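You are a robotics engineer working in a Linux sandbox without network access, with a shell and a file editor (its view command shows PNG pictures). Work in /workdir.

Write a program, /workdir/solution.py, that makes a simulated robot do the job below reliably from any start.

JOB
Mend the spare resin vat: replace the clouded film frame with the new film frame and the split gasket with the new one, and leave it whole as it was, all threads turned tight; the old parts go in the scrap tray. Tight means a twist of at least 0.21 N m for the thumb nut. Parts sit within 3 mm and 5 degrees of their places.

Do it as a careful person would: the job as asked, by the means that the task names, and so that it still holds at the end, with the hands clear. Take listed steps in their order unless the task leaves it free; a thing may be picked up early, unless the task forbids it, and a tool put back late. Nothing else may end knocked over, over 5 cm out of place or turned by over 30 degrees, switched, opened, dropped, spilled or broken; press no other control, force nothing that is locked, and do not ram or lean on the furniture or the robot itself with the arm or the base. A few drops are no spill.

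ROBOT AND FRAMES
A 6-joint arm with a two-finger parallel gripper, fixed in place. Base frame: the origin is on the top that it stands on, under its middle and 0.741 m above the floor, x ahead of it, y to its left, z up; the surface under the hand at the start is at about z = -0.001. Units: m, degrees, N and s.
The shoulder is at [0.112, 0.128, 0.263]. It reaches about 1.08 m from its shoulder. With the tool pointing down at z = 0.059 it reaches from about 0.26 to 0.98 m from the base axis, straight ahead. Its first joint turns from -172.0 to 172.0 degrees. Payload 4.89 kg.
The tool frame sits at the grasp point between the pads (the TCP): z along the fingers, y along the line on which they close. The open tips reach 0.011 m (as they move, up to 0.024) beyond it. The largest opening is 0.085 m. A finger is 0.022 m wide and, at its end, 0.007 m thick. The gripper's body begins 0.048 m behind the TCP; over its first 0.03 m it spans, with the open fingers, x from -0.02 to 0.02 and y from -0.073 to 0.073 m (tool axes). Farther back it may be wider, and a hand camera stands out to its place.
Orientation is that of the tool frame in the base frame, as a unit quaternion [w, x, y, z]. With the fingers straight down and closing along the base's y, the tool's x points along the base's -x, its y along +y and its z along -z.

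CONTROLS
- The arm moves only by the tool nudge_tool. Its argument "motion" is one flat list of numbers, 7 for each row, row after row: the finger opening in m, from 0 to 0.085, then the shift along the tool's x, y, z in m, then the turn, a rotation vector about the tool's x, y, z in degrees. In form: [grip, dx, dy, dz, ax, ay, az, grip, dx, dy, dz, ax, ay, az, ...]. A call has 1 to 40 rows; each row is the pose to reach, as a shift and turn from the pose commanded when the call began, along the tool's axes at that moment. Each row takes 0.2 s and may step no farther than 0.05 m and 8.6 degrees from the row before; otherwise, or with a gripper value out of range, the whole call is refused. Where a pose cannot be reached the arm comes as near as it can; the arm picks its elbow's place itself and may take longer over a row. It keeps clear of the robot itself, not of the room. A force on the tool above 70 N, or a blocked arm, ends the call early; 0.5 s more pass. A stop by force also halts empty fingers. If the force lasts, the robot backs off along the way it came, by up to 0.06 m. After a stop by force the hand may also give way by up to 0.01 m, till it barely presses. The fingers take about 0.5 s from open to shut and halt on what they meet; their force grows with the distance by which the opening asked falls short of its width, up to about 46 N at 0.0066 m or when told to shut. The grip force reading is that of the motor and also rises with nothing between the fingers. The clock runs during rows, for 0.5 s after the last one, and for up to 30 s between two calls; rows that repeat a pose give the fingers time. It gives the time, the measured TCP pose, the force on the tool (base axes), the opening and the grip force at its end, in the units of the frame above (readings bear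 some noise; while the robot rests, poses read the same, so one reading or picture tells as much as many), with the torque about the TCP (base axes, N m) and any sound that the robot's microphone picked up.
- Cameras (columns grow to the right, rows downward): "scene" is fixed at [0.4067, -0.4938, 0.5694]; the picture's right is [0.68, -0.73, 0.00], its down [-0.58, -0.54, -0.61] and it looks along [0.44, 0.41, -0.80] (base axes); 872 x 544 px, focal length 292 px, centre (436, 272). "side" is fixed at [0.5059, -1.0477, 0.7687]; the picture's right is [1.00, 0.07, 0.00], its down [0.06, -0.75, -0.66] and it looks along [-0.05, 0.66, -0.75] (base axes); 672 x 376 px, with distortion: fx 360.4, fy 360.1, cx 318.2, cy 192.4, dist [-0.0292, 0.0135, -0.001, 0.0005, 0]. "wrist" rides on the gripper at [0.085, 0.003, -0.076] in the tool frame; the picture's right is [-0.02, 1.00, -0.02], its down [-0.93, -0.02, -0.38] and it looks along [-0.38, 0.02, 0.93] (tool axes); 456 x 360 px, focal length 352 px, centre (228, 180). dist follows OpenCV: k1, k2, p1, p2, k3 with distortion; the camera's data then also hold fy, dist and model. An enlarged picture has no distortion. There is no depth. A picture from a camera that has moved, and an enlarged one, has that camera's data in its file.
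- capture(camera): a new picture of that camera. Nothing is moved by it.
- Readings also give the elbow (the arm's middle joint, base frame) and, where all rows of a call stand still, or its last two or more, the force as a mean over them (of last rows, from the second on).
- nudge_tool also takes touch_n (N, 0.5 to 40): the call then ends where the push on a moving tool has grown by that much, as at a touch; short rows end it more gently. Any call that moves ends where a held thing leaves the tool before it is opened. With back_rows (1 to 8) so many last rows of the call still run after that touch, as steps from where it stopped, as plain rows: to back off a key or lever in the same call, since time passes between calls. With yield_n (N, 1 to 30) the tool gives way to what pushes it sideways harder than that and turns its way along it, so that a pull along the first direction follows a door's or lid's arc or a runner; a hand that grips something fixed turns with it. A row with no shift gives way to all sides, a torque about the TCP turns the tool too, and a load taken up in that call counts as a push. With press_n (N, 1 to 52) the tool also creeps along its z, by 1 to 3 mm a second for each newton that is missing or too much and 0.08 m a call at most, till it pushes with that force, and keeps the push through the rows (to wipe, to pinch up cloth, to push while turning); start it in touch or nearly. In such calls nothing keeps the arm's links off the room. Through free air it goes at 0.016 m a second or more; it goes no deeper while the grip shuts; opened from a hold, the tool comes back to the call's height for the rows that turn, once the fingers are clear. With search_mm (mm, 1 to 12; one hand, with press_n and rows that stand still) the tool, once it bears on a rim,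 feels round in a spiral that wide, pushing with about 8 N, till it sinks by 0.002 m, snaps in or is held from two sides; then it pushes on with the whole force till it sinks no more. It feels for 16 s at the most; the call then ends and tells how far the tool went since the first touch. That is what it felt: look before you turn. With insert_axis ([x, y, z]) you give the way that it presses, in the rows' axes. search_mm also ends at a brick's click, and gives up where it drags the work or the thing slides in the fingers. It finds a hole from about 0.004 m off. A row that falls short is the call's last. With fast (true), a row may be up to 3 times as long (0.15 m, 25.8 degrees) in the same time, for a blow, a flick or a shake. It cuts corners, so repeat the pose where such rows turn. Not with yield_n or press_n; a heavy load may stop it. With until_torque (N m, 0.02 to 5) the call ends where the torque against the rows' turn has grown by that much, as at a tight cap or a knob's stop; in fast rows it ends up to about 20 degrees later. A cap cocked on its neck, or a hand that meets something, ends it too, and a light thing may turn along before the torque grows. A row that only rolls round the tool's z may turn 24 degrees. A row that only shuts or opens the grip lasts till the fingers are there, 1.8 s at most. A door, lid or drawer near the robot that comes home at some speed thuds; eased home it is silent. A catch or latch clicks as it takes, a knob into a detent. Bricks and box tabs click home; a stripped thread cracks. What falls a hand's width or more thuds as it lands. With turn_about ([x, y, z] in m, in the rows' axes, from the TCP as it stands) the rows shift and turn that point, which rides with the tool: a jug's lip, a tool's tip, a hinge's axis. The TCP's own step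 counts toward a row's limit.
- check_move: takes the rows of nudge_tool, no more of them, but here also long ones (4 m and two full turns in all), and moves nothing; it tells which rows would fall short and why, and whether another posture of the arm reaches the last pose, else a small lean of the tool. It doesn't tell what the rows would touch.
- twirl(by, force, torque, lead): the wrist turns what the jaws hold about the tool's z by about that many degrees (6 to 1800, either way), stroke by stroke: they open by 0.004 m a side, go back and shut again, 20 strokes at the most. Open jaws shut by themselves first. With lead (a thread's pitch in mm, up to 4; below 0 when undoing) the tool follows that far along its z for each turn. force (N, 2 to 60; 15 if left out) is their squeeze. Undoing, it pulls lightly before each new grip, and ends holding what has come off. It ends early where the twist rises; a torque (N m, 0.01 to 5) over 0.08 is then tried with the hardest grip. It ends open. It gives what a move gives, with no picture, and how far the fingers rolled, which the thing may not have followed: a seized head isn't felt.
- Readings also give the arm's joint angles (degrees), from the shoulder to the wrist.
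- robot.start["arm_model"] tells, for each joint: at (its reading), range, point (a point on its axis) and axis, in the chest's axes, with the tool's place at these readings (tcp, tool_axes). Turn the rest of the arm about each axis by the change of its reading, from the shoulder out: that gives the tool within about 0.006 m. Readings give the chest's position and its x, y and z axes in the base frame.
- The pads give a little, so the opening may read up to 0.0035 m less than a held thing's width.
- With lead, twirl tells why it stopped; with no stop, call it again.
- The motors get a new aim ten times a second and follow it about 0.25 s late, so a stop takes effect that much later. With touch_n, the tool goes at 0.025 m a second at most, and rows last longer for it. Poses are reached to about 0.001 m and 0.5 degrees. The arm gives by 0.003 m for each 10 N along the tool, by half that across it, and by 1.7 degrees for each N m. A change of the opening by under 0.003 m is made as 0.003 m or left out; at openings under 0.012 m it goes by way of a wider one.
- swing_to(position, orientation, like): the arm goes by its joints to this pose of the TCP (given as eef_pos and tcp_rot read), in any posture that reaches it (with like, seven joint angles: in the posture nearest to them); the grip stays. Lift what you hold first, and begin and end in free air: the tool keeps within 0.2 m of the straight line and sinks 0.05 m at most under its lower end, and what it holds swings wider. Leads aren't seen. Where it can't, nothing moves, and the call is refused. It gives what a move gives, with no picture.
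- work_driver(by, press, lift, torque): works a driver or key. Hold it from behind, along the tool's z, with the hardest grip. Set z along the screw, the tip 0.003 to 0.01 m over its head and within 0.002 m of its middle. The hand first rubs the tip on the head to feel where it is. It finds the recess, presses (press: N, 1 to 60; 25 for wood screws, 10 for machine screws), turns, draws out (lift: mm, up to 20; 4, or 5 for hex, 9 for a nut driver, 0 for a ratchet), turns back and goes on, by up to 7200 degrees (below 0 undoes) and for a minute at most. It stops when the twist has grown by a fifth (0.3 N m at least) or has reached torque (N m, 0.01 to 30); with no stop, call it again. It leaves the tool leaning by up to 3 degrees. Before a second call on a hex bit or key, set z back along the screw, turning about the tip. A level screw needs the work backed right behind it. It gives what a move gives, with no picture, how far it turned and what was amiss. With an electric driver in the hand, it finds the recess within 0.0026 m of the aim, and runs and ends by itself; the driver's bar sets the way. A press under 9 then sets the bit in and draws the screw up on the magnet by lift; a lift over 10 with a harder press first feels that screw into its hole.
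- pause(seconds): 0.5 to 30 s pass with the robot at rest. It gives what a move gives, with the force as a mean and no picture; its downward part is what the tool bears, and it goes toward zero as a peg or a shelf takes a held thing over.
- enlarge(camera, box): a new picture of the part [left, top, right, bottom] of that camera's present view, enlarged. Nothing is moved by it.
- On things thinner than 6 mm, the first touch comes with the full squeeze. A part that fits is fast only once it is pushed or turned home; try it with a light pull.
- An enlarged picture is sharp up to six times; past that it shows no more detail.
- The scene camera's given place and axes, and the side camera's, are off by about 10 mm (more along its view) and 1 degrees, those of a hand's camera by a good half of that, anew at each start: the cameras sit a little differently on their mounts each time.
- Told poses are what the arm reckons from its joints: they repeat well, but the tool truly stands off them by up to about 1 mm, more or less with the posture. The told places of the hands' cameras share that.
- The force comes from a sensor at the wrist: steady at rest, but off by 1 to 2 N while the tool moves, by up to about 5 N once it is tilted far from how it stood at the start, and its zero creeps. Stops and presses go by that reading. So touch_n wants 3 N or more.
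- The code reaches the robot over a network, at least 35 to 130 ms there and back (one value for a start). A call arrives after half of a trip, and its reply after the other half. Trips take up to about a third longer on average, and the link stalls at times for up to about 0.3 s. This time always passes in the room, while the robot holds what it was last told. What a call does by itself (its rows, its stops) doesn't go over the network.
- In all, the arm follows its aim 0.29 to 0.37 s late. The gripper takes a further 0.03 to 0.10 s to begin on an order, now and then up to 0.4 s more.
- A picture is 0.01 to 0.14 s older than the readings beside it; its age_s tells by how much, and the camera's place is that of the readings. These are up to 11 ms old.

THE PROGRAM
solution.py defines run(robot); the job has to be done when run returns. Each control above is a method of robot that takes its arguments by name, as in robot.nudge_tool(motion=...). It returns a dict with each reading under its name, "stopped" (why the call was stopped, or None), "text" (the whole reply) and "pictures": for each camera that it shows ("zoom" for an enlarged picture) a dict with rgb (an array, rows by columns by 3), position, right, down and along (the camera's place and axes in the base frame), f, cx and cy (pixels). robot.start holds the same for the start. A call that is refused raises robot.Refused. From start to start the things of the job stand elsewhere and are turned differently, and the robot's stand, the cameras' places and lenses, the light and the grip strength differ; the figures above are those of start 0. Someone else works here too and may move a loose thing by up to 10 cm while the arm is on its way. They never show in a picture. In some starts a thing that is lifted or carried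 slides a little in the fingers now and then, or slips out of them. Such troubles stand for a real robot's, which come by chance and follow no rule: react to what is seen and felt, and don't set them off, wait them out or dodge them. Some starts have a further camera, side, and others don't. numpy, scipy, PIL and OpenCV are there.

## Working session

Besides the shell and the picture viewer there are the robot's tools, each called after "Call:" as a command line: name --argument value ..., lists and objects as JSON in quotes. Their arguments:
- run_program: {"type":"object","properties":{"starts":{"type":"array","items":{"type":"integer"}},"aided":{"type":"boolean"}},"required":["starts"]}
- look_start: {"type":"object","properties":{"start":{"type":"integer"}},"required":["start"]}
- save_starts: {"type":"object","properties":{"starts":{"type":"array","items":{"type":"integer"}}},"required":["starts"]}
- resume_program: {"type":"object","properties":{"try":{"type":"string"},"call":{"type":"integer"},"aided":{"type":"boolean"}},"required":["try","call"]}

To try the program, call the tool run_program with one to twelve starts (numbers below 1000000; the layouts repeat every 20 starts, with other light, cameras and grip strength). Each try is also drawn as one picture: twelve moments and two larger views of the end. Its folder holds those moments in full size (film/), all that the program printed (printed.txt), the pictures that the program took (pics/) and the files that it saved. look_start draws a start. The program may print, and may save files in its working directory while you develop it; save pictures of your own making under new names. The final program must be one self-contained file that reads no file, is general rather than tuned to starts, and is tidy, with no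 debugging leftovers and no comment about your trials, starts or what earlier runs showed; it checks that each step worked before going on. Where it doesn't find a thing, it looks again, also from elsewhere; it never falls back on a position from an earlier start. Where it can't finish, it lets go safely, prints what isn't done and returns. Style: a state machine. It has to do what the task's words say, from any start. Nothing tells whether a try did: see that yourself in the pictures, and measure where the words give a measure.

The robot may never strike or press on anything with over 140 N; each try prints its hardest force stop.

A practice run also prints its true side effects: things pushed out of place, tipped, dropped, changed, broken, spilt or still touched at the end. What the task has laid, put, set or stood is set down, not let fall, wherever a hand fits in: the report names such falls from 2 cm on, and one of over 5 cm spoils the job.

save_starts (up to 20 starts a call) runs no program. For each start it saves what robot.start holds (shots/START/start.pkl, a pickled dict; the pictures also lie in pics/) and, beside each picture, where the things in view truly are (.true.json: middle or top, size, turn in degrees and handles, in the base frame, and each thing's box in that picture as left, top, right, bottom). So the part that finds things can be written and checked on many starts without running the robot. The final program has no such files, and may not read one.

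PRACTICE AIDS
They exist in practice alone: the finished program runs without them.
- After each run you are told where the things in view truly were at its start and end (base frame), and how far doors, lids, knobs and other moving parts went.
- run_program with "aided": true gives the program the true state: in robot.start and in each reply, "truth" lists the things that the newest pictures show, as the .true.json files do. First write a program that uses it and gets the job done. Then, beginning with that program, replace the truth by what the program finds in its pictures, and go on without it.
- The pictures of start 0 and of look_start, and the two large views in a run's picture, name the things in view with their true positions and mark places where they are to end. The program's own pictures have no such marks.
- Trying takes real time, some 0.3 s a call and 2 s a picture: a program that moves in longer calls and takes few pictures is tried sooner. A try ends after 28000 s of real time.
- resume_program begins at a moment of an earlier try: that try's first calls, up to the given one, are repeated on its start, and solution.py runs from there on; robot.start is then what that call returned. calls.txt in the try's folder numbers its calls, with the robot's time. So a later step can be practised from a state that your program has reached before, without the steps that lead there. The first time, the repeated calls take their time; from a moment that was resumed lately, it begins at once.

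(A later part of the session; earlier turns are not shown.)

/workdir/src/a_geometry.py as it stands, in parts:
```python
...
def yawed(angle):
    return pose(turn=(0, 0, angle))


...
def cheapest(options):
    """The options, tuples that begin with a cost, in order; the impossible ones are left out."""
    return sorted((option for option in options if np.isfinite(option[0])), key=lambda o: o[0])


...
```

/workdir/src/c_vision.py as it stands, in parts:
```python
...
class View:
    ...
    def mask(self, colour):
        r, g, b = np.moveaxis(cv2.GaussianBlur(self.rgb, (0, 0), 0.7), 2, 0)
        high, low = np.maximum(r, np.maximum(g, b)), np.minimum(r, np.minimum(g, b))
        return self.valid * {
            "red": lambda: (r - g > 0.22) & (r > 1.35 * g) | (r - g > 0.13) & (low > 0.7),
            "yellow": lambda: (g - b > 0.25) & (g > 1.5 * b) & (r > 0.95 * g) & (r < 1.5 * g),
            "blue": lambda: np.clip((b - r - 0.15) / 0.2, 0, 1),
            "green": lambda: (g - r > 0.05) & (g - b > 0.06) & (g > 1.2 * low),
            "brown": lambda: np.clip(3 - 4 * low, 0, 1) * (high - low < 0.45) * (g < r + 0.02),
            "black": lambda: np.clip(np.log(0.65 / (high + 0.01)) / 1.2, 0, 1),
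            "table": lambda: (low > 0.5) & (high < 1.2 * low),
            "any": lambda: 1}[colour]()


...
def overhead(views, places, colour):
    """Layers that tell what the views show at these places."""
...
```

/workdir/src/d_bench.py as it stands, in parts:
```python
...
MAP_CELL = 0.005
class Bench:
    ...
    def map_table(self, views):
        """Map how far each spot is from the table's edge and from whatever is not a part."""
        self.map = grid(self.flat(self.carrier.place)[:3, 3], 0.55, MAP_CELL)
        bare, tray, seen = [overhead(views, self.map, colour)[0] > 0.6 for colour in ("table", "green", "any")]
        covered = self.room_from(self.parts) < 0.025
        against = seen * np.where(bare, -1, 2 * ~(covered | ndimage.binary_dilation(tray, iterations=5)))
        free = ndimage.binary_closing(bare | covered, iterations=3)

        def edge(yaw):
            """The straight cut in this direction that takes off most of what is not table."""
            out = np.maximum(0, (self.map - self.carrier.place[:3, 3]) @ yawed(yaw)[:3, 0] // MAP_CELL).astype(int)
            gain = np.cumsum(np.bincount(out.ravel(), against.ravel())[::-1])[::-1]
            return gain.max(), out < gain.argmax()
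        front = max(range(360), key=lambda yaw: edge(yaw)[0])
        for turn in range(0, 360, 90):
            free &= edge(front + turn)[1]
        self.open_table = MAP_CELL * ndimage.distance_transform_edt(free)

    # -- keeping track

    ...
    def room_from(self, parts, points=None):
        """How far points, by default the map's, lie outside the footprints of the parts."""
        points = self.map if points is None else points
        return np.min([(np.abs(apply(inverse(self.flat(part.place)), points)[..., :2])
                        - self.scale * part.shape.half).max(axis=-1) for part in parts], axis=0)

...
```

```bash
cd /workdir && cat src/e_job.py
```

```text
# ---------------------------------------------------------------------------- hand

THREAD_PITCH = 0.001
TIGHT = 0.35


class Hand:
    """Takes, carries, sets down and turns the parts."""

    def __init__(self, arm, bench):
        self.arm, self.bench = arm, bench
        self.held = self.grip = None

    def grips(self, part, holds=None):
        """The ways to hold a part, as (cost, pose of the tool in the part's frame)."""
        x, y, z = part.hold
        yaws, leans = ((0, 90, 180, 270), [0]) if part.shape.round else ((0, 180), (0, 12, -12, 24, -24, 32, -32))
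        options = []
        for hold, yaw, lean in itertools.product(holds or {(x, y, z), (-x, -y, z)}, yaws, leans):
            tip = self.bench.scale * np.array(hold) + UP * 0.011 * np.sin(np.radians(abs(lean)))
            options.append((abs(lean) / 10, level(tip, yaw) @ HAND_DOWN @ pose(turn=(0, lean, 0)) @ pose(-UP * FINGERTIP)))
        return options

    def load(self, part, grip):
        return apply(inverse(grip), self.bench.scale * part.shape.box(7))

    def aloft(self, place):
        """A part's pose, raised till it passes over the vat."""
        return raised(place, max(0.01, self.bench.table + 0.08 * self.bench.scale - place[2, 3]))

    def plan(self, part, goals, grips=None, near=None):
        """The grip and the goal, out of (cost, pose) options, that suit the arm best.

        With near, the fingers should end close to that place.
        """
        def strain(place, grip):
            return max(self.arm.strain(at @ grip, self.load(part, grip)) for at in (place, self.aloft(place)))
        grips = cheapest((cost + strain(part.place, grip), grip) for cost, grip in grips or self.grips(part))
        options = [(cost + extra + strain(goal, grip) + (0 if near is None else 40 * apart(goal @ grip, near)),
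                    grip, goal) for cost, grip in grips for extra, goal in goals]
        for _, grip, goal in cheapest(options)[:12]:
            if all(self.arm.can_reach(self.aloft(at) @ grip, at @ grip) for at in (part.place, goal)):
                return grip, goal
        raise Setback(f"the {part.name} is out of reach")

    def take(self, part, grip):
        """Close the fingers on a part."""
        arm, tool = self.arm, part.place @ grip
        arm.opening = self.bench.scale * part.thickness + 0.013
        arm.travel(self.aloft(part.place) @ grip)
        arm.go(part.place @ pose(UP * min(0.03, arm.aim[2, 3] - tool[2, 3])) @ grip)
        if arm.go(tool, 0.005, touch_n=6) and arm.pose[2, 3] > tool[2, 3] + 0.003:
            raise Setback(f"the fingers met something on their way to the {part.name}")
        if abs(arm.grip(0) - self.bench.scale * part.thickness) > 0.003:
            raise Setback(f"the fingers did not get the {part.name}")

    def lift(self, part, grip):
        """Draw a gripped part up, clear of everything."""
        arm = self.arm
        place = arm.aim @ inverse(grip)
        rise = self.aloft(place)[2, 3] - place[2, 3]
        if arm.go(place @ pose(UP * rise) @ grip, 0.005, touch_n=10 if part is self.bench.body else 7):
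            arm.go(place @ grip, 0.005, touch_n=10)
            raise Setback(f"the {part.name} is held fast")
        self.held, self.grip = part, grip
        for group in (self.bench.stack, self.bench.spares):
            if part in group:
                group.remove(part)

    def carry(self, goal):
        self.arm.travel(self.aloft(goal) @ self.grip, self.load(self.held, self.grip))
        if not self.holding():
            raise Setback(f"the {self.held.name} slipped out")

    def holding(self):
        return self.held is not None and self.arm.width > 0.5 * self.held.thickness

    def lower(self, goal):
        """Lower the held part till it bears on something. Returns how far above the goal that is."""
        tool = goal @ self.grip
        if not self.arm.go(raised(tool, -0.008), 0.003, touch_n=7 if self.held is self.bench.body else 4):
            raise Setback(f"there is nothing under the {self.held.name}")
        return self.arm.pose[2, 3] - tool[2, 3]

    def set_down(self, goal):
        self.carry(goal)
        if self.lower(goal) > 0.018:
            raise Setback(f"something is in the way of the {self.held.name}")
        self.held.place = goal
        self.let_go()

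    def insert(self, goal, slack):
        """Lower the held part into its seat, feeling for the way in if it stops short."""
        self.carry(goal)
        if self.lower(goal) > slack:
            down = [float(value) for value in -self.arm.aim[2, :3]]
            self.arm.follow([self.arm.aim] * 3, press_n=4, search_mm=5, insert_axis=down)
            if (self.arm.pose - goal @ self.grip)[2, 3] > slack:
                raise Setback(f"the {self.held.name} does not go into its seat")
        self.held.place = goal

    def let_go(self):
        """Open the fingers a little and draw them up."""
        arm, self.held = self.arm, None
        arm.grip(min(WIDE_OPEN, max(arm.opening, arm.width + 0.011)))
        height = self.bench.table + 0.085 * self.bench.scale + FINGERTIP
        arm.go(raised(arm.aim, max(0, height - arm.aim[2, 3])), 0.025)

    def drag(self, part, goal):
        """Tip the vat up on one foot, by its body or its bare carrier, and slide it to the goal."""
        bench, arm = self.bench, self.arm
        start, seat = bench.flat(bench.carrier.place), pose(bench.scale * np.array(part.seat))
        feet = bench.scale * FEET
        if bench.spares:
            tracks = np.array([apply(at, feet) for at in [start] + line(start, goal, 0.01)])
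            feet = feet[np.argsort(-bench.room_from(bench.spares, tracks).min(axis=0))]
        foot = feet[0]
        depth = 0.008 if part is bench.body and foot[0] * foot[1] < 0 else part.hold[2]
        hold = (-0.045 * np.sign(foot[0]), -part.hold[1] * np.sign(foot[1]), depth)
        axis = unit(np.cross(hold - foot, UP))
        tip = pose(foot, axis * (12 if bench.trapped() else 3)) @ pose(-foot)
        grips = [(cost + max(arm.strain(at @ tip @ seat @ grip) for at in (start, goal)), grip)
                 for cost, grip in self.grips(part, [hold])]
        grip, _ = self.plan(part, [(0, goal @ seat)], grips)
        self.take(part, grip)
        for at in (start @ tip, goal @ tip, goal):
            arm.follow(line(arm.aim, at @ seat @ grip, 0.007, 2))
        bench.set_vat(goal)
        self.let_go()

    def swing(self):
        """The ends of the widest roll of the wrist that keeps the hand off the obstacles."""
        rolls = np.linspace(-ROLL_LIMIT, ROLL_LIMIT, 29)
        gaps = np.array([self.arm.gap(self.arm.aim @ yawed(roll - self.arm.roll)) for roll in rolls])
        runs, _ = ndimage.label(gaps >= min(0.012, np.median(gaps) - 0.001))
        return rolls[runs == 1 + np.argmax(np.bincount(runs)[1:])][[0, -1]]

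    def regrip(self, nut, roll):
        """Open, roll the wrist and take the nut again."""
        arm, width = self.arm, self.bench.scale * nut.thickness
        arm.grip(width + 0.011)
        arm.roll_to(roll)
        arm.opening = 0
        arm.go(pose((nut.place[:3, 3] - arm.aim[:3, 3]) * (1, 1, 0)) @ arm.aim)
        if abs(arm.width - width) > 0.003:
            raise Setback("the fingers lost the thumb nut")

    def on_thread(self):
        """Tell by a light pull whether the gripped nut is on its thread."""
        arm, start = self.arm, self.arm.aim
        before = arm.force()[2]
        arm.go(raised(start, 0.0025))
        if before - arm.force()[2] < 2.5:
            return False
        arm.go(start)
        return True

    def unscrew(self, nut):
        low, high = self.swing()
        for _ in range(int(12 * 360 / (high - low))):
            self.regrip(nut, high)
            self.arm.roll_to(low, THREAD_PITCH)
            if not self.on_thread():
                return
        raise Setback("the thumb nut does not come off")

    def screw_down(self, nut):
        low, high = self.swing()
        for _ in range(int(12 * 360 / (high - low))):
            self.regrip(nut, low)
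            if self.arm.roll_to(high, THREAD_PITCH, until_torque=0.15) and self.tighten(nut, low, high):
                return
        raise Setback("the thumb nut does not get tight")

    def tighten(self, nut, low, high):
        """Turn a seated nut in small steps. Returns whether the twist got as high as wanted."""
        self.regrip(nut, low)
        self.arm.force()
        slack = self.arm.twist
        for roll in np.arange(low + 10, high, 10):
            self.arm.roll_to(roll, THREAD_PITCH, 5)
            if self.arm.twist - slack > TIGHT:
                return True
        return False


# ---------------------------------------------------------------------------- job

class Job:
    """The state machine. A state that meets a setback tidies up, and is entered again."""

    ATTEMPTS = 5

    def __init__(self, robot):
        self.robot = robot
        self.arm = Arm(robot)
        self.bench = bench = Bench(robot, self.arm)
        self.hand = Hand(self.arm, bench)
        self.home = None
        self.states = [
            ("look the bench over", self.survey),
            ("take the cover off", self.take_off, bench.cover),
            ("stand the vat free", self.free_vat, bench.body),
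            ("take the first nut off", self.take_off, bench.nuts[0]),
            ("take the second nut off", self.take_off, bench.nuts[1]),
            ("take the body off", self.take_off, bench.body),
            ("scrap the split gasket", self.scrap, bench.old_gasket, 1),
            ("scrap the clouded frame", self.scrap, bench.old_frame, -1),
            ("free the new parts", self.free_vat, bench.carrier),
            ("fit the new frame", self.put_on, bench.new_frame),
            ("fit the new gasket", self.put_on, bench.new_gasket),
            ("fit the body", self.put_on, bench.body),
            ("tighten the first nut", self.screw_on, bench.nuts[0]),
            ("tighten the second nut", self.screw_on, bench.nuts[1]),
            ("put the vat back", self.return_vat),
            ("fit the cover", self.put_on, bench.cover)]
        self.state = 0

    def run(self):
        failures = 0
        while self.state < len(self.states):
            _, action, *arguments = self.states[self.state]
            try:
                if failures:
                    self.recover()
                action(*arguments)
                self.state, failures = self.state + 1, 0
            except (Setback, Impasse, self.robot.Refused) as trouble:
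                failures += 1
                if failures == self.ATTEMPTS or isinstance(trouble, Impasse):
                    self.give_up(trouble)
                    return
        print("The vat is mended.")

    def recover(self):
        """Get the hand empty and clear; a part that is still held is laid on the table."""
        hand, part = self.hand, self.hand.held
        if part:
            place = self.arm.pose @ inverse(hand.grip)
            part.place = self.bench.flat(place)
        if hand.holding():
            hand.held = None
            hand.lift(part, hand.grip)
            hand.set_down(hand.plan(part, self.parking(part), [(0, hand.grip)])[1])
        else:
            hand.let_go()

    def give_up(self, trouble):
        for last_resort in (self.recover, self.hand.let_go):
            try:
                last_resort()
                break
            except (Setback, self.robot.Refused):
                continue
        print(f"Stopped: {trouble}. Not done: {', '.join(s[0] for s in self.states[self.state:])}.")

    # -- where things can go

    def workable(self, carrier):
        """Whether the arm can turn both nuts of a vat that stands there."""
        return all(min(self.arm.strain(self.hand.aloft(self.bench.seat(nut, carrier)) @ grip)
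                       for _, grip in self.hand.grips(nut)) < 1 for nut in self.bench.nuts)

    def work_place(self):
        """Where the vat has to go to be worked on, or None if it can stay."""
        bench = self.bench
        if not bench.trapped() and self.workable(bench.carrier.place):
            return None
        loose = [part for part in bench.parts if part not in bench.stack]
        places = bench.free_places(bench.carrier, loose, 0.018, (0, 15, -15, 30, -30))
        return next((place for _, place in places if self.workable(place)), None)

    def parking(self, part):
        bench = self.bench
        others = [other for other in bench.parts if other is not part]
        for place in (self.work_place(), self.home):
            if place is not None:
                others += [replace(bench.carrier, place=at) for at in line(bench.flat(bench.carrier.place), place)]
        if part.shape.round:
            return bench.free_places(part, others, 0.045, (0, 120, 240))
        return bench.free_places(part, others, 0.03, (0, 20, -20, 40, -40, 65, -65, 90))

    # -- the states

    def survey(self):
        self.arm.opening = WIDE_OPEN
        self.arm.go(within_reach(raised(self.arm.aim, max(0, 0.42 - self.arm.aim[2, 3]))))
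        self.bench.survey()

    def take_off(self, part):
        bench, hand = self.bench, self.hand
        if part in bench.stack:
            bench.find_vat()
        if part not in bench.stack or part in bench.nuts:
            bench.find(part)
        grip, goal = hand.plan(part, self.parking(part))
        hand.take(part, grip)
        if part in bench.nuts and part in bench.stack:
            hand.unscrew(part)
            part.place = self.arm.aim @ inverse(grip)
            grip, goal = hand.plan(part, self.parking(part), [(0, grip)])
        hand.lift(part, grip)
        hand.set_down(goal)

    def free_vat(self, handle):
        bench = self.bench
        goal = self.work_place()
        if goal is not None:
            bench.find_vat()
            if self.home is None:
                self.home = bench.flat(bench.carrier.place)
            trapped = bench.trapped()
            self.hand.drag(handle, goal)
            bench.find_vat()
            for part in trapped:
                bench.find(part)
        if not self.workable(bench.carrier.place):
            raise Setback("the vat is out of reach")
        if handle is bench.carrier and bench.trapped():
            raise Setback(f"the {bench.trapped()[0].name} is stuck under the carrier")

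    def scrap(self, part, side):
        bench, hand = self.bench, self.hand
        bench.find_tray()
        bench.find_vat() if part in bench.stack else bench.find(part)
        slot = bench.tray @ pose((0, side * 0.0615 * bench.scale, 0.003))
        grip, goal = hand.plan(part, [(0, slot), (0, slot @ yawed(180))], near=bench.tray)
        hand.take(part, grip)
        hand.lift(part, grip)
        hand.set_down(goal)

    def fetch(self, part):
        """Pick a loose part up. Returns the pose in which it is to go on the vat."""
        bench, hand = self.bench, self.hand
        bench.find_vat()
        bench.find(part)
        turns = range(0, 360, 90 if part.shape.round else 180)
        grip, goal = hand.plan(part, [(3 * (turn > 0 and not part.shape.round), bench.seat(part) @ yawed(turn))
                                      for turn in turns])
        hand.take(part, grip)
        hand.lift(part, grip)
        return goal

    def put_on(self, part):
        bench = self.bench
        self.hand.insert(self.fetch(part), 0.003 if part is bench.cover else 0.012)
        self.hand.let_go()
        bench.find(part)
        if bench.off_seat(part) > 0.004:
            raise Setback(f"the {part.name} is not in its seat")
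        bench.stack.append(part)

    def screw_on(self, nut):
        bench, hand = self.bench, self.hand
        if nut in bench.stack:
            bench.find_vat()
            bench.find(nut)
            hand.take(nut, hand.plan(nut, [(0, nut.place)])[0])
        else:
            hand.insert(raised(self.fetch(nut), 0.007 * bench.scale), 0.003)
            nut.place = self.arm.pose @ inverse(hand.grip)
            if not hand.on_thread():
                raise Setback("the thumb nut does not take the thread")
            hand.held = None
            bench.stack.append(nut)
        hand.screw_down(nut)
        hand.let_go()

    def return_vat(self):
        bench = self.bench
        if self.home is not None and np.abs(apply(self.home, FEET) - apply(bench.carrier.place, FEET)).max() > 0.03:
            bench.find_vat()
            self.hand.drag(bench.body, self.home)
            bench.find_vat()


def run(robot):
    Job(robot).run()
```

```bash
cd /workdir && cat dev.py && cat devsrc/wrap.py && cat build.py && cat tmp/t11.py && cat lg && ls runs | tail -20
```

```text
import json,glob,os,sys,pickle,time
exec(''.join(open(f).read() for f in sorted(glob.glob('/workdir/src/*.py'))))
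from PIL import Image
np.set_printoptions(suppress=True,precision=4,linewidth=200)
def load(f):
    p=json.load(open(f[:-4]+'.json')); p['rgb']=np.array(Image.open(f).convert('RGB')); v=View(p); v.file=f; v.raw=p['rgb']; return v
def layout(n):
    T={}
    for d in glob.glob('/workdir/shots/*'):
        if int(d.split('/')[-1])%20!=n%20: continue
        for f in glob.glob(d+'/pics/*.true.json'):
            for t in json.load(open(f))['things']:
                if 'centre' in t or t['name'] not in T: T[t['name']]=t
                if t['name']=='thumb nut': T.setdefault('nuts',set()).add(tuple(t['centre']))
    return T
def draw(v,items,k=3,crop=True):
    im=cv2.resize(v.raw,None,fx=k,fy=k,interpolation=cv2.INTER_CUBIC); allp=[]
    for shape,s,fr in items:
        seen=shape.silhouette(apply(inverse(fr),v.frame[:3,3])/s)
        for p in v.project(apply(fr,s*shape.points[seen])):
            q=(p+.5)*k-.5; cv2.circle(im,tuple(int(round(x)) for x in q),1,(0,255,0),-1); allp.append(q)
    if crop and allp:
        a=np.maximum(np.min(allp,0)-20,0).astype(int); b=(np.max(allp,0)+20).astype(int); im=im[a[1]:b[1],a[0]:b[0]]
    return im
def sheet(ims,cols,out='/workdir/tmp/m.png'):
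    w=max(i.shape[1] for i in ims); h=max(i.shape[0] for i in ims); M=np.zeros((h*((len(ims)+cols-1)//cols),w*cols,3),np.uint8)
    for k,i in enumerate(ims): M[k//cols*h:k//cols*h+i.shape[0],k%cols*w:k%cols*w+i.shape[1]]=i if i.ndim==3 else i[...,None]
    Image.fromarray(M).save(out)
def hide_fingers(v):
    # nominal mount, for offline use
    M=np.eye(4); M[:3]=np.array([[-0.02,1,-0.02],[-0.93,-0.02,-0.38],[-0.38,0.02,0.93],[0.085,0.003,-0.076]]).T
    tool=v.frame@inverse(M)
    for sd in(1,-1): v.hide(apply(tool,list(itertools.product((-.03,.022),(sd*.033,sd*.09),(-.03,.018)))))
    return v
def sides(shape,s,f,vs,reach=4):
    "median outward residual in mm for each straight run of the outline"
    D={}
    for v in vs:
        pts,edges,across,_=match_edges(shape,s,f,v,v.frame,reach)
        idx=cKDTree(shape.points).query(pts)[1]; nr=shape.normals[idx]
        p0=v.project(apply(f,s*pts)); g=np.sum((v.project(apply(f,s*(pts+.001*nr)))-p0)*across,1)
        for p,n,r in zip(pts,nr,np.sum((edges-p0)*across,1)/g):
            key=('r',round(float(p[2]*1000),1)) if shape.round or 0.01<abs(n[0])<.99 else ('xy'[int(abs(n[1])>.5)],round(float(p@n*1000),1),round(float(p[2]*1000),1))
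            D.setdefault(key,[]).append(r)
    return {k:(round(float(np.median(r)),2),len(r)) for k,r in sorted(D.items()) if len(r)>9}
def true_s(T): return (T['new gasket']['size'][0]+T['vat carrier']['size'][0]+T['dust cover']['size'][0]+T['vat carrier']['size'][1]+T['new gasket']['size'][1])/(.203+.2107+.1376+.1207+.117)
import io
class FakeRobot:
    class Refused(Exception): pass
def state(f):
    CL={c.__name__:c for c in (Job,Arm,Bench,Hand,Part,Shape,Solid,View)}
    class U(pickle.Unpickler):
        def persistent_load(s,k): return FakeRobot() if k=='robot' else CL.get(k) or globals()[k]
    return U(open(f,'rb')).load()
def states(run): return sorted(glob.glob(f'/workdir/runs/{run}/state_*.pkl'),key=lambda f:int(f.split('_')[-1][:-4]))
def wrists(run,E=None):
    vs=[hide_fingers(load(f)) for f in sorted(glob.glob(f'/workdir/runs/{run}/pics/*wrist.png'),key=lambda f:int(os.path.basename(f).split('_')[0]))[1:]]
    if E is not None:
        for v in vs: v.frame=v.frame@E
    return vs


# ===== development wrapper (not part of the final program)
import pickle, base64, time, traceback, io
np.set_printoptions(suppress=True, precision=4, linewidth=200)
_L = open('log.txt', 'w', buffering=1); _T = {}; _S = {'n': CALL0, 'clock': 0}
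def log(*a): print(f"[{_S['n']} {_S['clock']:.0f}s]", *a, file=_L)
def _p(f): return None if f is None else f"({f[0,3]*1000:.1f},{f[1,3]*1000:.1f},{f[2,3]*1000:.1f} y{yaw_of(f):.1f} t{min(tilt_of(f),180-tilt_of(f)):.1f})"
class Spy:
    def __init__(s, r): s._r = r; s.start = r.start; s.Refused = r.Refused
    def __getattr__(s, k):
        f = getattr(s._r, k)
        def g(**kw):
            _S['n'] += 1
            try: r = f(**kw)
            except s._r.Refused as e: log('REFUSED', k, e); raise
            _S['clock'] = r.get('clock', _S['clock'])
            if r.get('truth') and k == 'capture':
                for n in {t['name'] for t in r['truth']}: _T[n] = [t for t in r['truth'] if t['name'] == n]
            if k in ('nudge_tool', 'pause'):
                o = {a: b for a, b in kw.items() if a not in ('motion', 'insert_axis')}
                extra = [l for l in r['text'].split('\n') if l.split(':')[0] not in ('clock','eef_pos','tcp_rot','contact_force','mean force','wrist_torque','width','grip_force','joint angles','elbow','chest position','chest axes') and not l.startswith(('stopped', 'joints allow'))]
                log('    .', k[0], len(kw.get('motion', ())) // 7, o or '', r['eef_pos'], 'j6', r['joint angles'][-1], 'F', r.get('mean force', r['contact_force']), 'T', r['wrist_torque'], 'w', r['width'], (r['stopped'] or '')[:70], ' '.join(extra)[:200])
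            if k == 'check_move' and r.get('would fall short'): log('    short', str(r['would fall short'])[:160])
            return r
        return g
_N = {'carrier': 'vat carrier', 'clouded frame': 'clouded film frame', 'new frame': 'new film frame'}
def _err(b, part):
    ts = [t for t in _T.get(_N.get(part.name, part.name), []) if 'centre' in t]
    if not ts: return ''
    c = apply(part.place, (0, 0, b.scale * part.shape.height / 2)); t = min(ts, key=lambda t: np.linalg.norm(c - t['centre']))
    return f"ERR {((c - t['centre']) * 1000).round(1)} yaw {wrap(yaw_of(part.place) - t['yaw'], 180):.1f} truetilt {t['tilt']}"
def _hook(cls, name, after=None, before=None):
    f = getattr(cls, name) if isinstance(cls, type) else globals()[name]
    def g(*a, **k):
        if before: before(*a)
        try: r = f(*a, **k)
        except (Setback, Impasse) as e:
            if cls is Job: log('SETBACK', name, e); _S.setdefault('sb', []).append(f"{_S['n']}:{str(e)[:50]}")
            raise
        if after: after(r, *a)
        return r
    g.__name__ = name
    if isinstance(cls, type): setattr(cls, name, g)
    else: globals()[name] = g
_CL = {c.__name__: c for c in (Job, Arm, Bench, Hand, Part, Shape, Solid, View)}
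_SH = {k: v for k, v in list(globals().items()) if isinstance(v, Shape)}
class _P(pickle.Pickler):
    def persistent_id(s, o):
        if isinstance(o, Spy): return 'robot'
        if isinstance(o, type) and _CL.get(o.__name__) is o: return o.__name__
        if isinstance(o, Shape): return [k for k, v in _SH.items() if v is o][0]
def _state(job, *a):
    log('STATE', job.states[job.state][0]); _P(open(f"state_{_S['n']}.pkl", 'wb')).dump(job)
for _n in ('survey', 'take_off', 'free_vat', 'scrap', 'put_on', 'screw_on', 'return_vat', 'inspect'):
    if hasattr(Job, _n): _hook(Job, _n, before=_state)
_hook(Job, 'recover', before=lambda *a: log('RECOVER'))
_hook(Bench, 'find', lambda r, b, p: log(' found', p.name, _p(p.place), _err(b, p)))
_hook(Bench, 'find_tray', lambda r, b: log(' tray', _p(b.tray), _T.get('scrap tray')))
_hook(Bench, 'survey', lambda r, b: log(' survey s', round(b.scale, 4), 'table', round(b.table, 4), 'E', _p(b.mount_error), 'leaflet', len(b.leaflet) and b.leaflet.mean(0), [(t['centre'], t['size']) for t in _T.get('leaflet', [])], [(t['size'], t['foot_top_z']) for t in _T.get('new gasket', [])], *[f"\n      {p.name} {_p(p.place)} {_err(b, p)}" for p in (b.carrier, b.cover, *b.spares)]))
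_hook(Hand, 'plan', lambda r, h, p, *a: log(' plan', p.name, 'grip', _p(r[0]), 'goal', _p(r[1]), 'strain', [round(h.arm.strain(x @ r[0]), 2) for x in (p.place, r[1])]))
_hook(Hand, 'swing', lambda r, h: log(' swing', r))
_hook(None, 'fit', lambda r, sh, s, f, vs, *a: log('   fit', sh.colour, len(vs), _p(r[0]), 'scale', r[1][:2], 'sup', round(r[3], 2)))
_hook(None, 'spot', lambda r, sh, *a: log('   spot', sh.colour, [(round(float(x), 2), _p(f)) for x, f in r[:2]]))
_match = Bench.match
def _m(b, part, views, radius, heights, free=()):
    r = _match(b, part, views, radius, heights, free)
    ts = [t for t in _T.get(_N.get(part.name, part.name), []) if 'centre' in t]
    c = apply(part.place, (0, 0, b.scale * part.shape.height / 2)); t = min(ts, key=lambda t: np.linalg.norm(c - t['centre'])) if ts else None
    pickle.dump(dict(i=b.parts.index(part), places=[p.place for p in b.parts], stack=[b.parts.index(p) for p in b.stack], scale=b.scale, table=b.table, radius=radius, heights=heights, free=free, truth=t,
        views=[(v.rgb.astype(np.float16), v.valid.astype(np.uint8), v.frame, v.lens) for v in views]), open(f"case_{_S['n']}.pkl", 'wb'))
    if CHEAT and t and not free and np.linalg.norm(c - t['centre']) < 0.02 and (r is None or np.linalg.norm((apply(r, (0, 0, b.scale * part.shape.height / 2)) - t['centre'])[:2]) > 0.004):
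        log('CHEAT', part.name); _S.setdefault('sb', []).append(f"{_S['n']}:CHEAT {part.name}")
        return pose((t['centre'] - c) * [1, 1, 0]) @ part.place @ yawed(0 if part.shape.round else wrap(t['yaw'] - yaw_of(part.place), 180))
    return r
Bench.match = _m
def run(robot):
    spy = Spy(robot)
    class U(pickle.Unpickler):
        def persistent_load(s, k): return spy if k == 'robot' else _CL.get(k) or _SH[k]
    try:
        job = U(io.BytesIO(base64.b64decode(RESUME))).load() if RESUME else Job(spy)
        if STOP: job.states = job.states[:STOP]
        EXTRA(job)
    except Exception:
        log(traceback.format_exc()); print(traceback.format_exc()[-400:])
    print(_S.get('sb', ''))
"""build.py final | build.py [stop=N] [resume=runs/X/state_N.pkl] [extra=file]"""
import sys,glob,base64,zlib
a=dict(x.split('=') for x in sys.argv[1:] if '=' in x)
s=''.join(open(f).read() for f in sorted(glob.glob('/workdir/src/*.py')))
if 'final' not in sys.argv:
    r=a.get('resume'); n=int(r.split('_')[-1][:-4]) if r else 0
    s+=f"\n\nSTOP={a.get('stop',0)}; CALL0={n}; CHEAT={a.get('cheat',0)}\nRESUME={base64.b64encode(open(r,'rb').read()) if r else None!r}\n"
    s+=open(a['extra']).read() if 'extra' in a else "def EXTRA(job): job.run()\n"
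    s+=open('/workdir/devsrc/wrap.py').read()
open('/workdir/solution.py','w').write(s); compile(s,'solution.py','exec'); print(len(s.split('\n')),'lines')
from dev import *
C=pickle.load(open('tmp/cal.pkl','rb')); C.update(pickle.load(open('tmp/cal24.pkl','rb'))); ims=[]
j=state(states('026_start10')[1]); b=j.bench
for d in sorted(glob.glob('runs/02[34]*'))+['runs/026_start10','runs/026_start3']:
    n=int(d.split('start')[1]); T=layout(n); r=d[5:]
    if '026' in d: vs=wrists(r,state(states(r)[1]).bench.mount_error)[1:21]
    else: vs=wrists(r,C[n][2])[:-2]
    b.scale=true_s(T); b.table=-.002; F=lambda k:b.flat(level(T[k]['centre'],T[k]['yaw']))
    b.set_vat(F('vat carrier')); b.new_frame.place=F('new film frame'); b.new_gasket.place=F('new gasket')
    m=triangulate(vs); m=m[(abs(m[:,2]-.16)<.13)&(np.linalg.norm((m-b.carrier.place[:3,3])[:,:2],axis=1)>.15)]
    L=leaning_card(m,b.table,b.carrier.place[:3,3])
    for v in vs: v.hide(L); b.hide_vat(v)
    t=time.time(); b.map_table(vs); t=time.time()-t
    W=[sample(v.valid,v.project(b.map))[...,None] for v in vs]; im=sum(w*sample(v.rgb,v.project(b.map)) for w,v in zip(W,vs))/(sum(W)+1e-3)
    im=cv2.resize(np.clip(im*200,0,255).astype(np.uint8),None,fx=2,fy=2)
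    cs,_=cv2.findContours(cv2.resize(np.uint8(b.open_table>0),None,fx=2,fy=2),cv2.RETR_LIST,cv2.CHAIN_APPROX_NONE); cv2.drawContours(im,cs,-1,(255,0,255),1)
    for p in L[::7]: cv2.circle(im,tuple(((p-b.map[0,0])[:2]/MAP_CELL*2).astype(int).tolist()),0,(255,255,0))
    cv2.circle(im,tuple(((SHOULDER-b.map[0,0])[:2]/MAP_CELL*2).astype(int).tolist()),int(.36*400),(0,255,255)); cv2.circle(im,tuple(((SHOULDER-b.map[0,0])[:2]/MAP_CELL*2).astype(int).tolist()),int(.88*400),(0,255,255))
    im=im[::-1].copy(); cv2.putText(im,str(n),(5,20),0,.7,(255,255,255),2); ims.append(im)
print(t); sheet(ims,4)
#!/bin/bash
# lg run from to [grep]
awk -v a=$2 -v b=$3 '{ if (match($0,/^\[[0-9]+/)) n=substr($0,2,RLENGTH-1)+0; if (n>=a && n<=b) print }' runs/$1/log.txt | grep -E "${4:-.}" | sed 's/stopped in row \([0-9]*\): the force on the tool changed.*/TOUCH r\1/; s/  */ /g' | cut -c1-${W:-210}
020_start4
021_start1
022_start1
022_start4
023_start11
023_start15
023_start2
023_start36
023_start7
023_start9
024_start10
024_start13
024_start27
024_start8
025_start10
025_start3
026_start10
026_start11
026_start13
026_start3
```

```bash
cd /workdir && python3 - <<'E'
s=open('src/d_bench.py').read()
old=s[s.index("        def edge(yaw):"):s.index("        self.open_table = MAP_CELL * ndimage")]
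new='''        def edge(yaw):
            """The straight cut in this direction that takes off most of what is not table."""
            out = (self.map - self.carrier.place[:3, 3]) @ yawed(yaw)[:3, 0]
            counts, cuts = np.histogram(out, np.arange(0.06, 0.9, MAP_CELL), weights=against)
            gain = np.cumsum(counts[::-1])[::-1]
            return gain.max(), out < cuts[gain.argmax()]
        front = max(range(360), key=lambda yaw: edge(yaw)[0])
        for turn in range(0, 360, 90):
            inside = edge(front + turn)[1]
            free, against = free & inside, against * inside
'''
s=s.replace(old,new); open('src/d_bench.py','w').write(s)
E
./py tmp/t11.py
```

```text
0.49396562576293945
```

View /workdir/tmp/m.png

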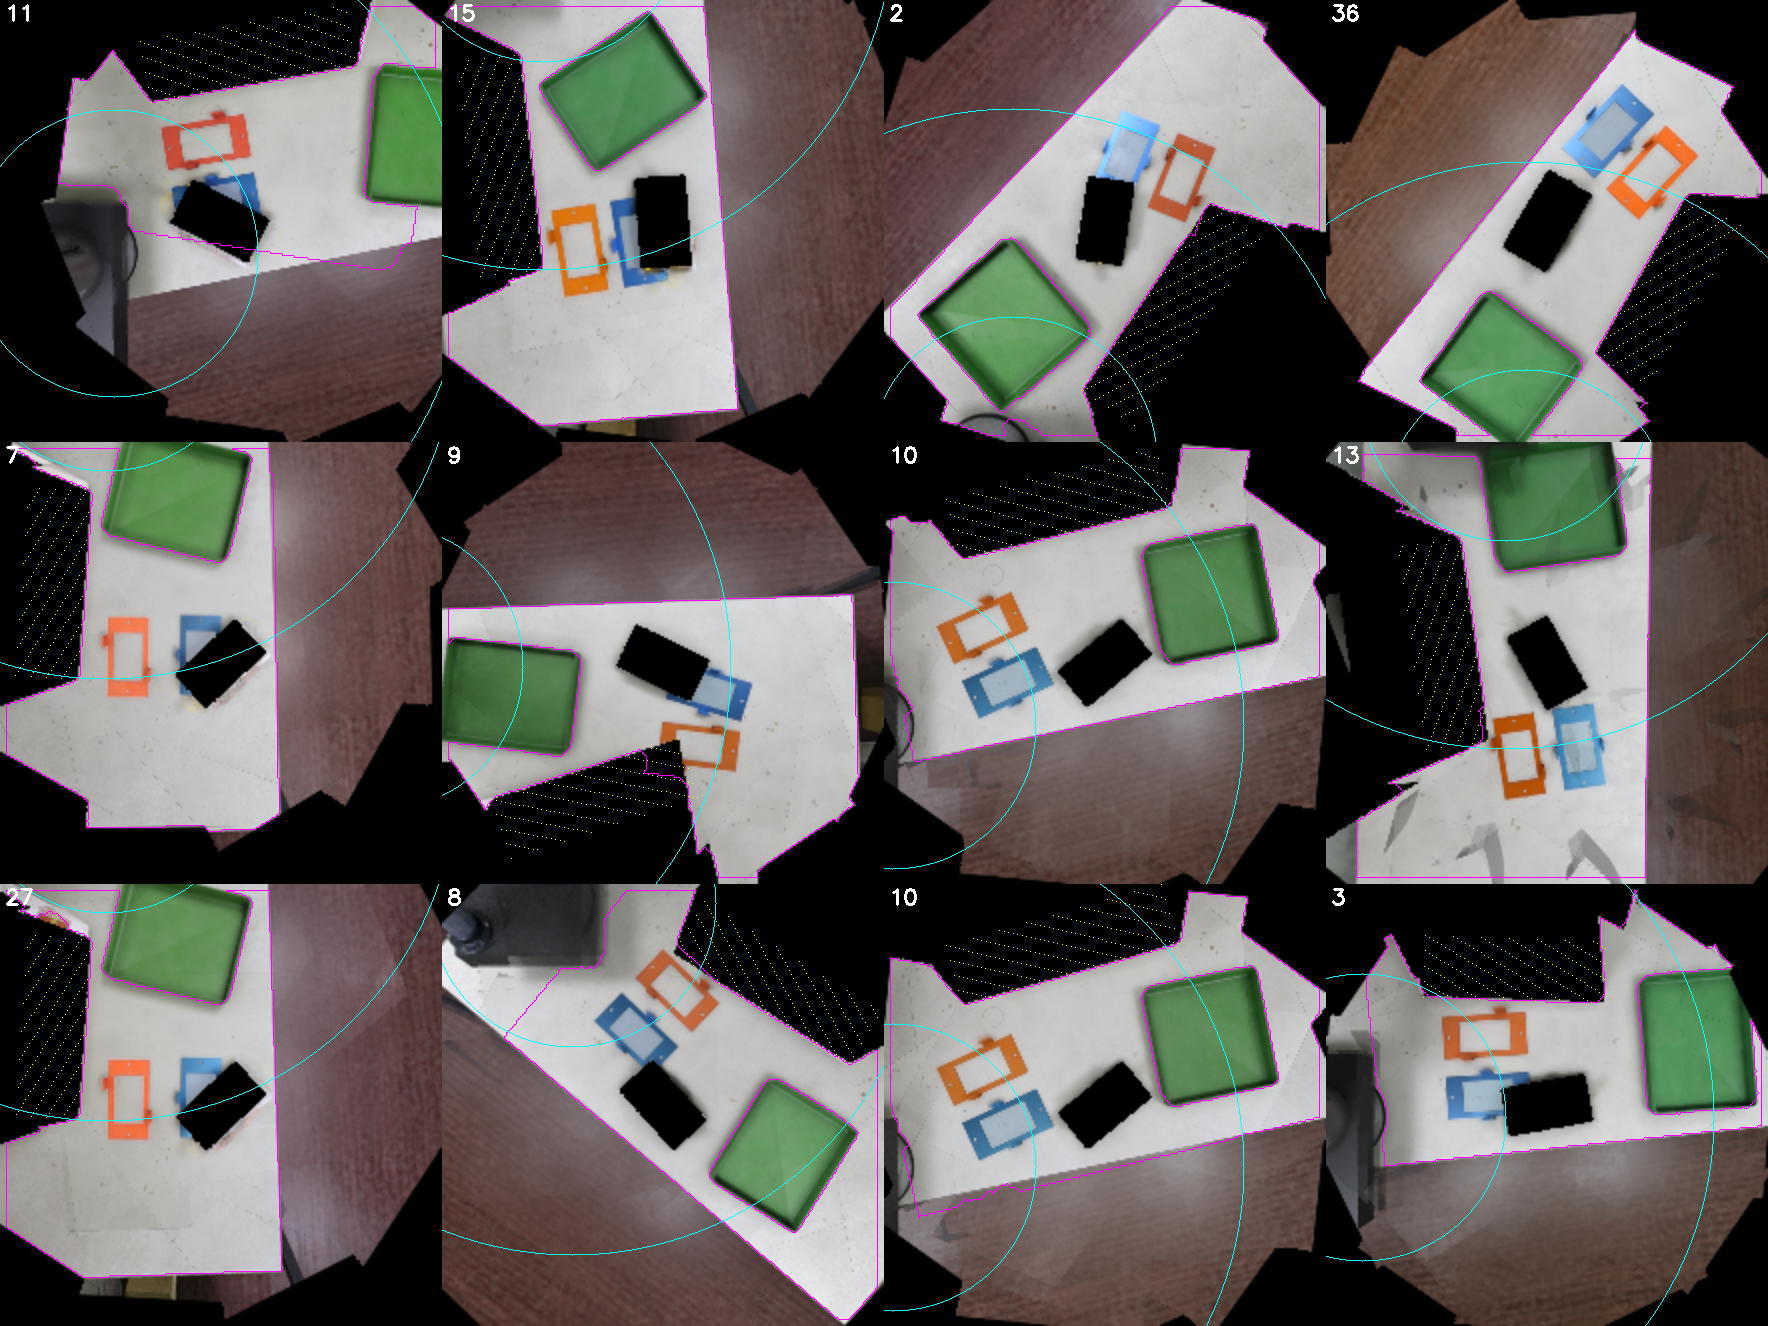

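```bash
cd /workdir && python3 - <<'E'
s=open('src/d_bench.py').read()
old=s[s.index("        bare, tray, seen = [overhead"):s.index("        self.open_table = MAP_CELL * ndimage")]
new='''        paleness, seen = [overhead(views, self.map, colour)[0] for colour in ("pale", "any")]
        slope = np.stack(np.gradient(paleness)[::-1], axis=2) * ndimage.minimum_filter(seen, 5)[..., None]
        edges = []
        for yaw in range(360):
            outward = yawed(yaw)[:2, 0]
            out = (self.map - self.carrier.place[:3, 3])[..., :2] @ outward
            steps, cuts = np.histogram(out, np.arange(0.04, 0.5, 0.01), weights=slope @ outward)
            edges.append((steps.min(), out < cuts[steps.argmin()] - 0.005))
        free = (paleness > 0.62) | (self.room_from(self.parts) < 0.025)
        free = ndimage.binary_closing(free, iterations=3) & cheapest(edges)[0][1]
'''
s=s.replace(old,new); open('src/d_bench.py','w').write(s)
s=open('src/c_vision.py').read()
s=s.replace('''"table": lambda: (low > 0.5) & (high < 1.2 * low),''','''"pale": lambda: low,''')
open('src/c_vision.py','w').write(s)
E
./py tmp/t11.py
```

```text
0.5072500705718994
```

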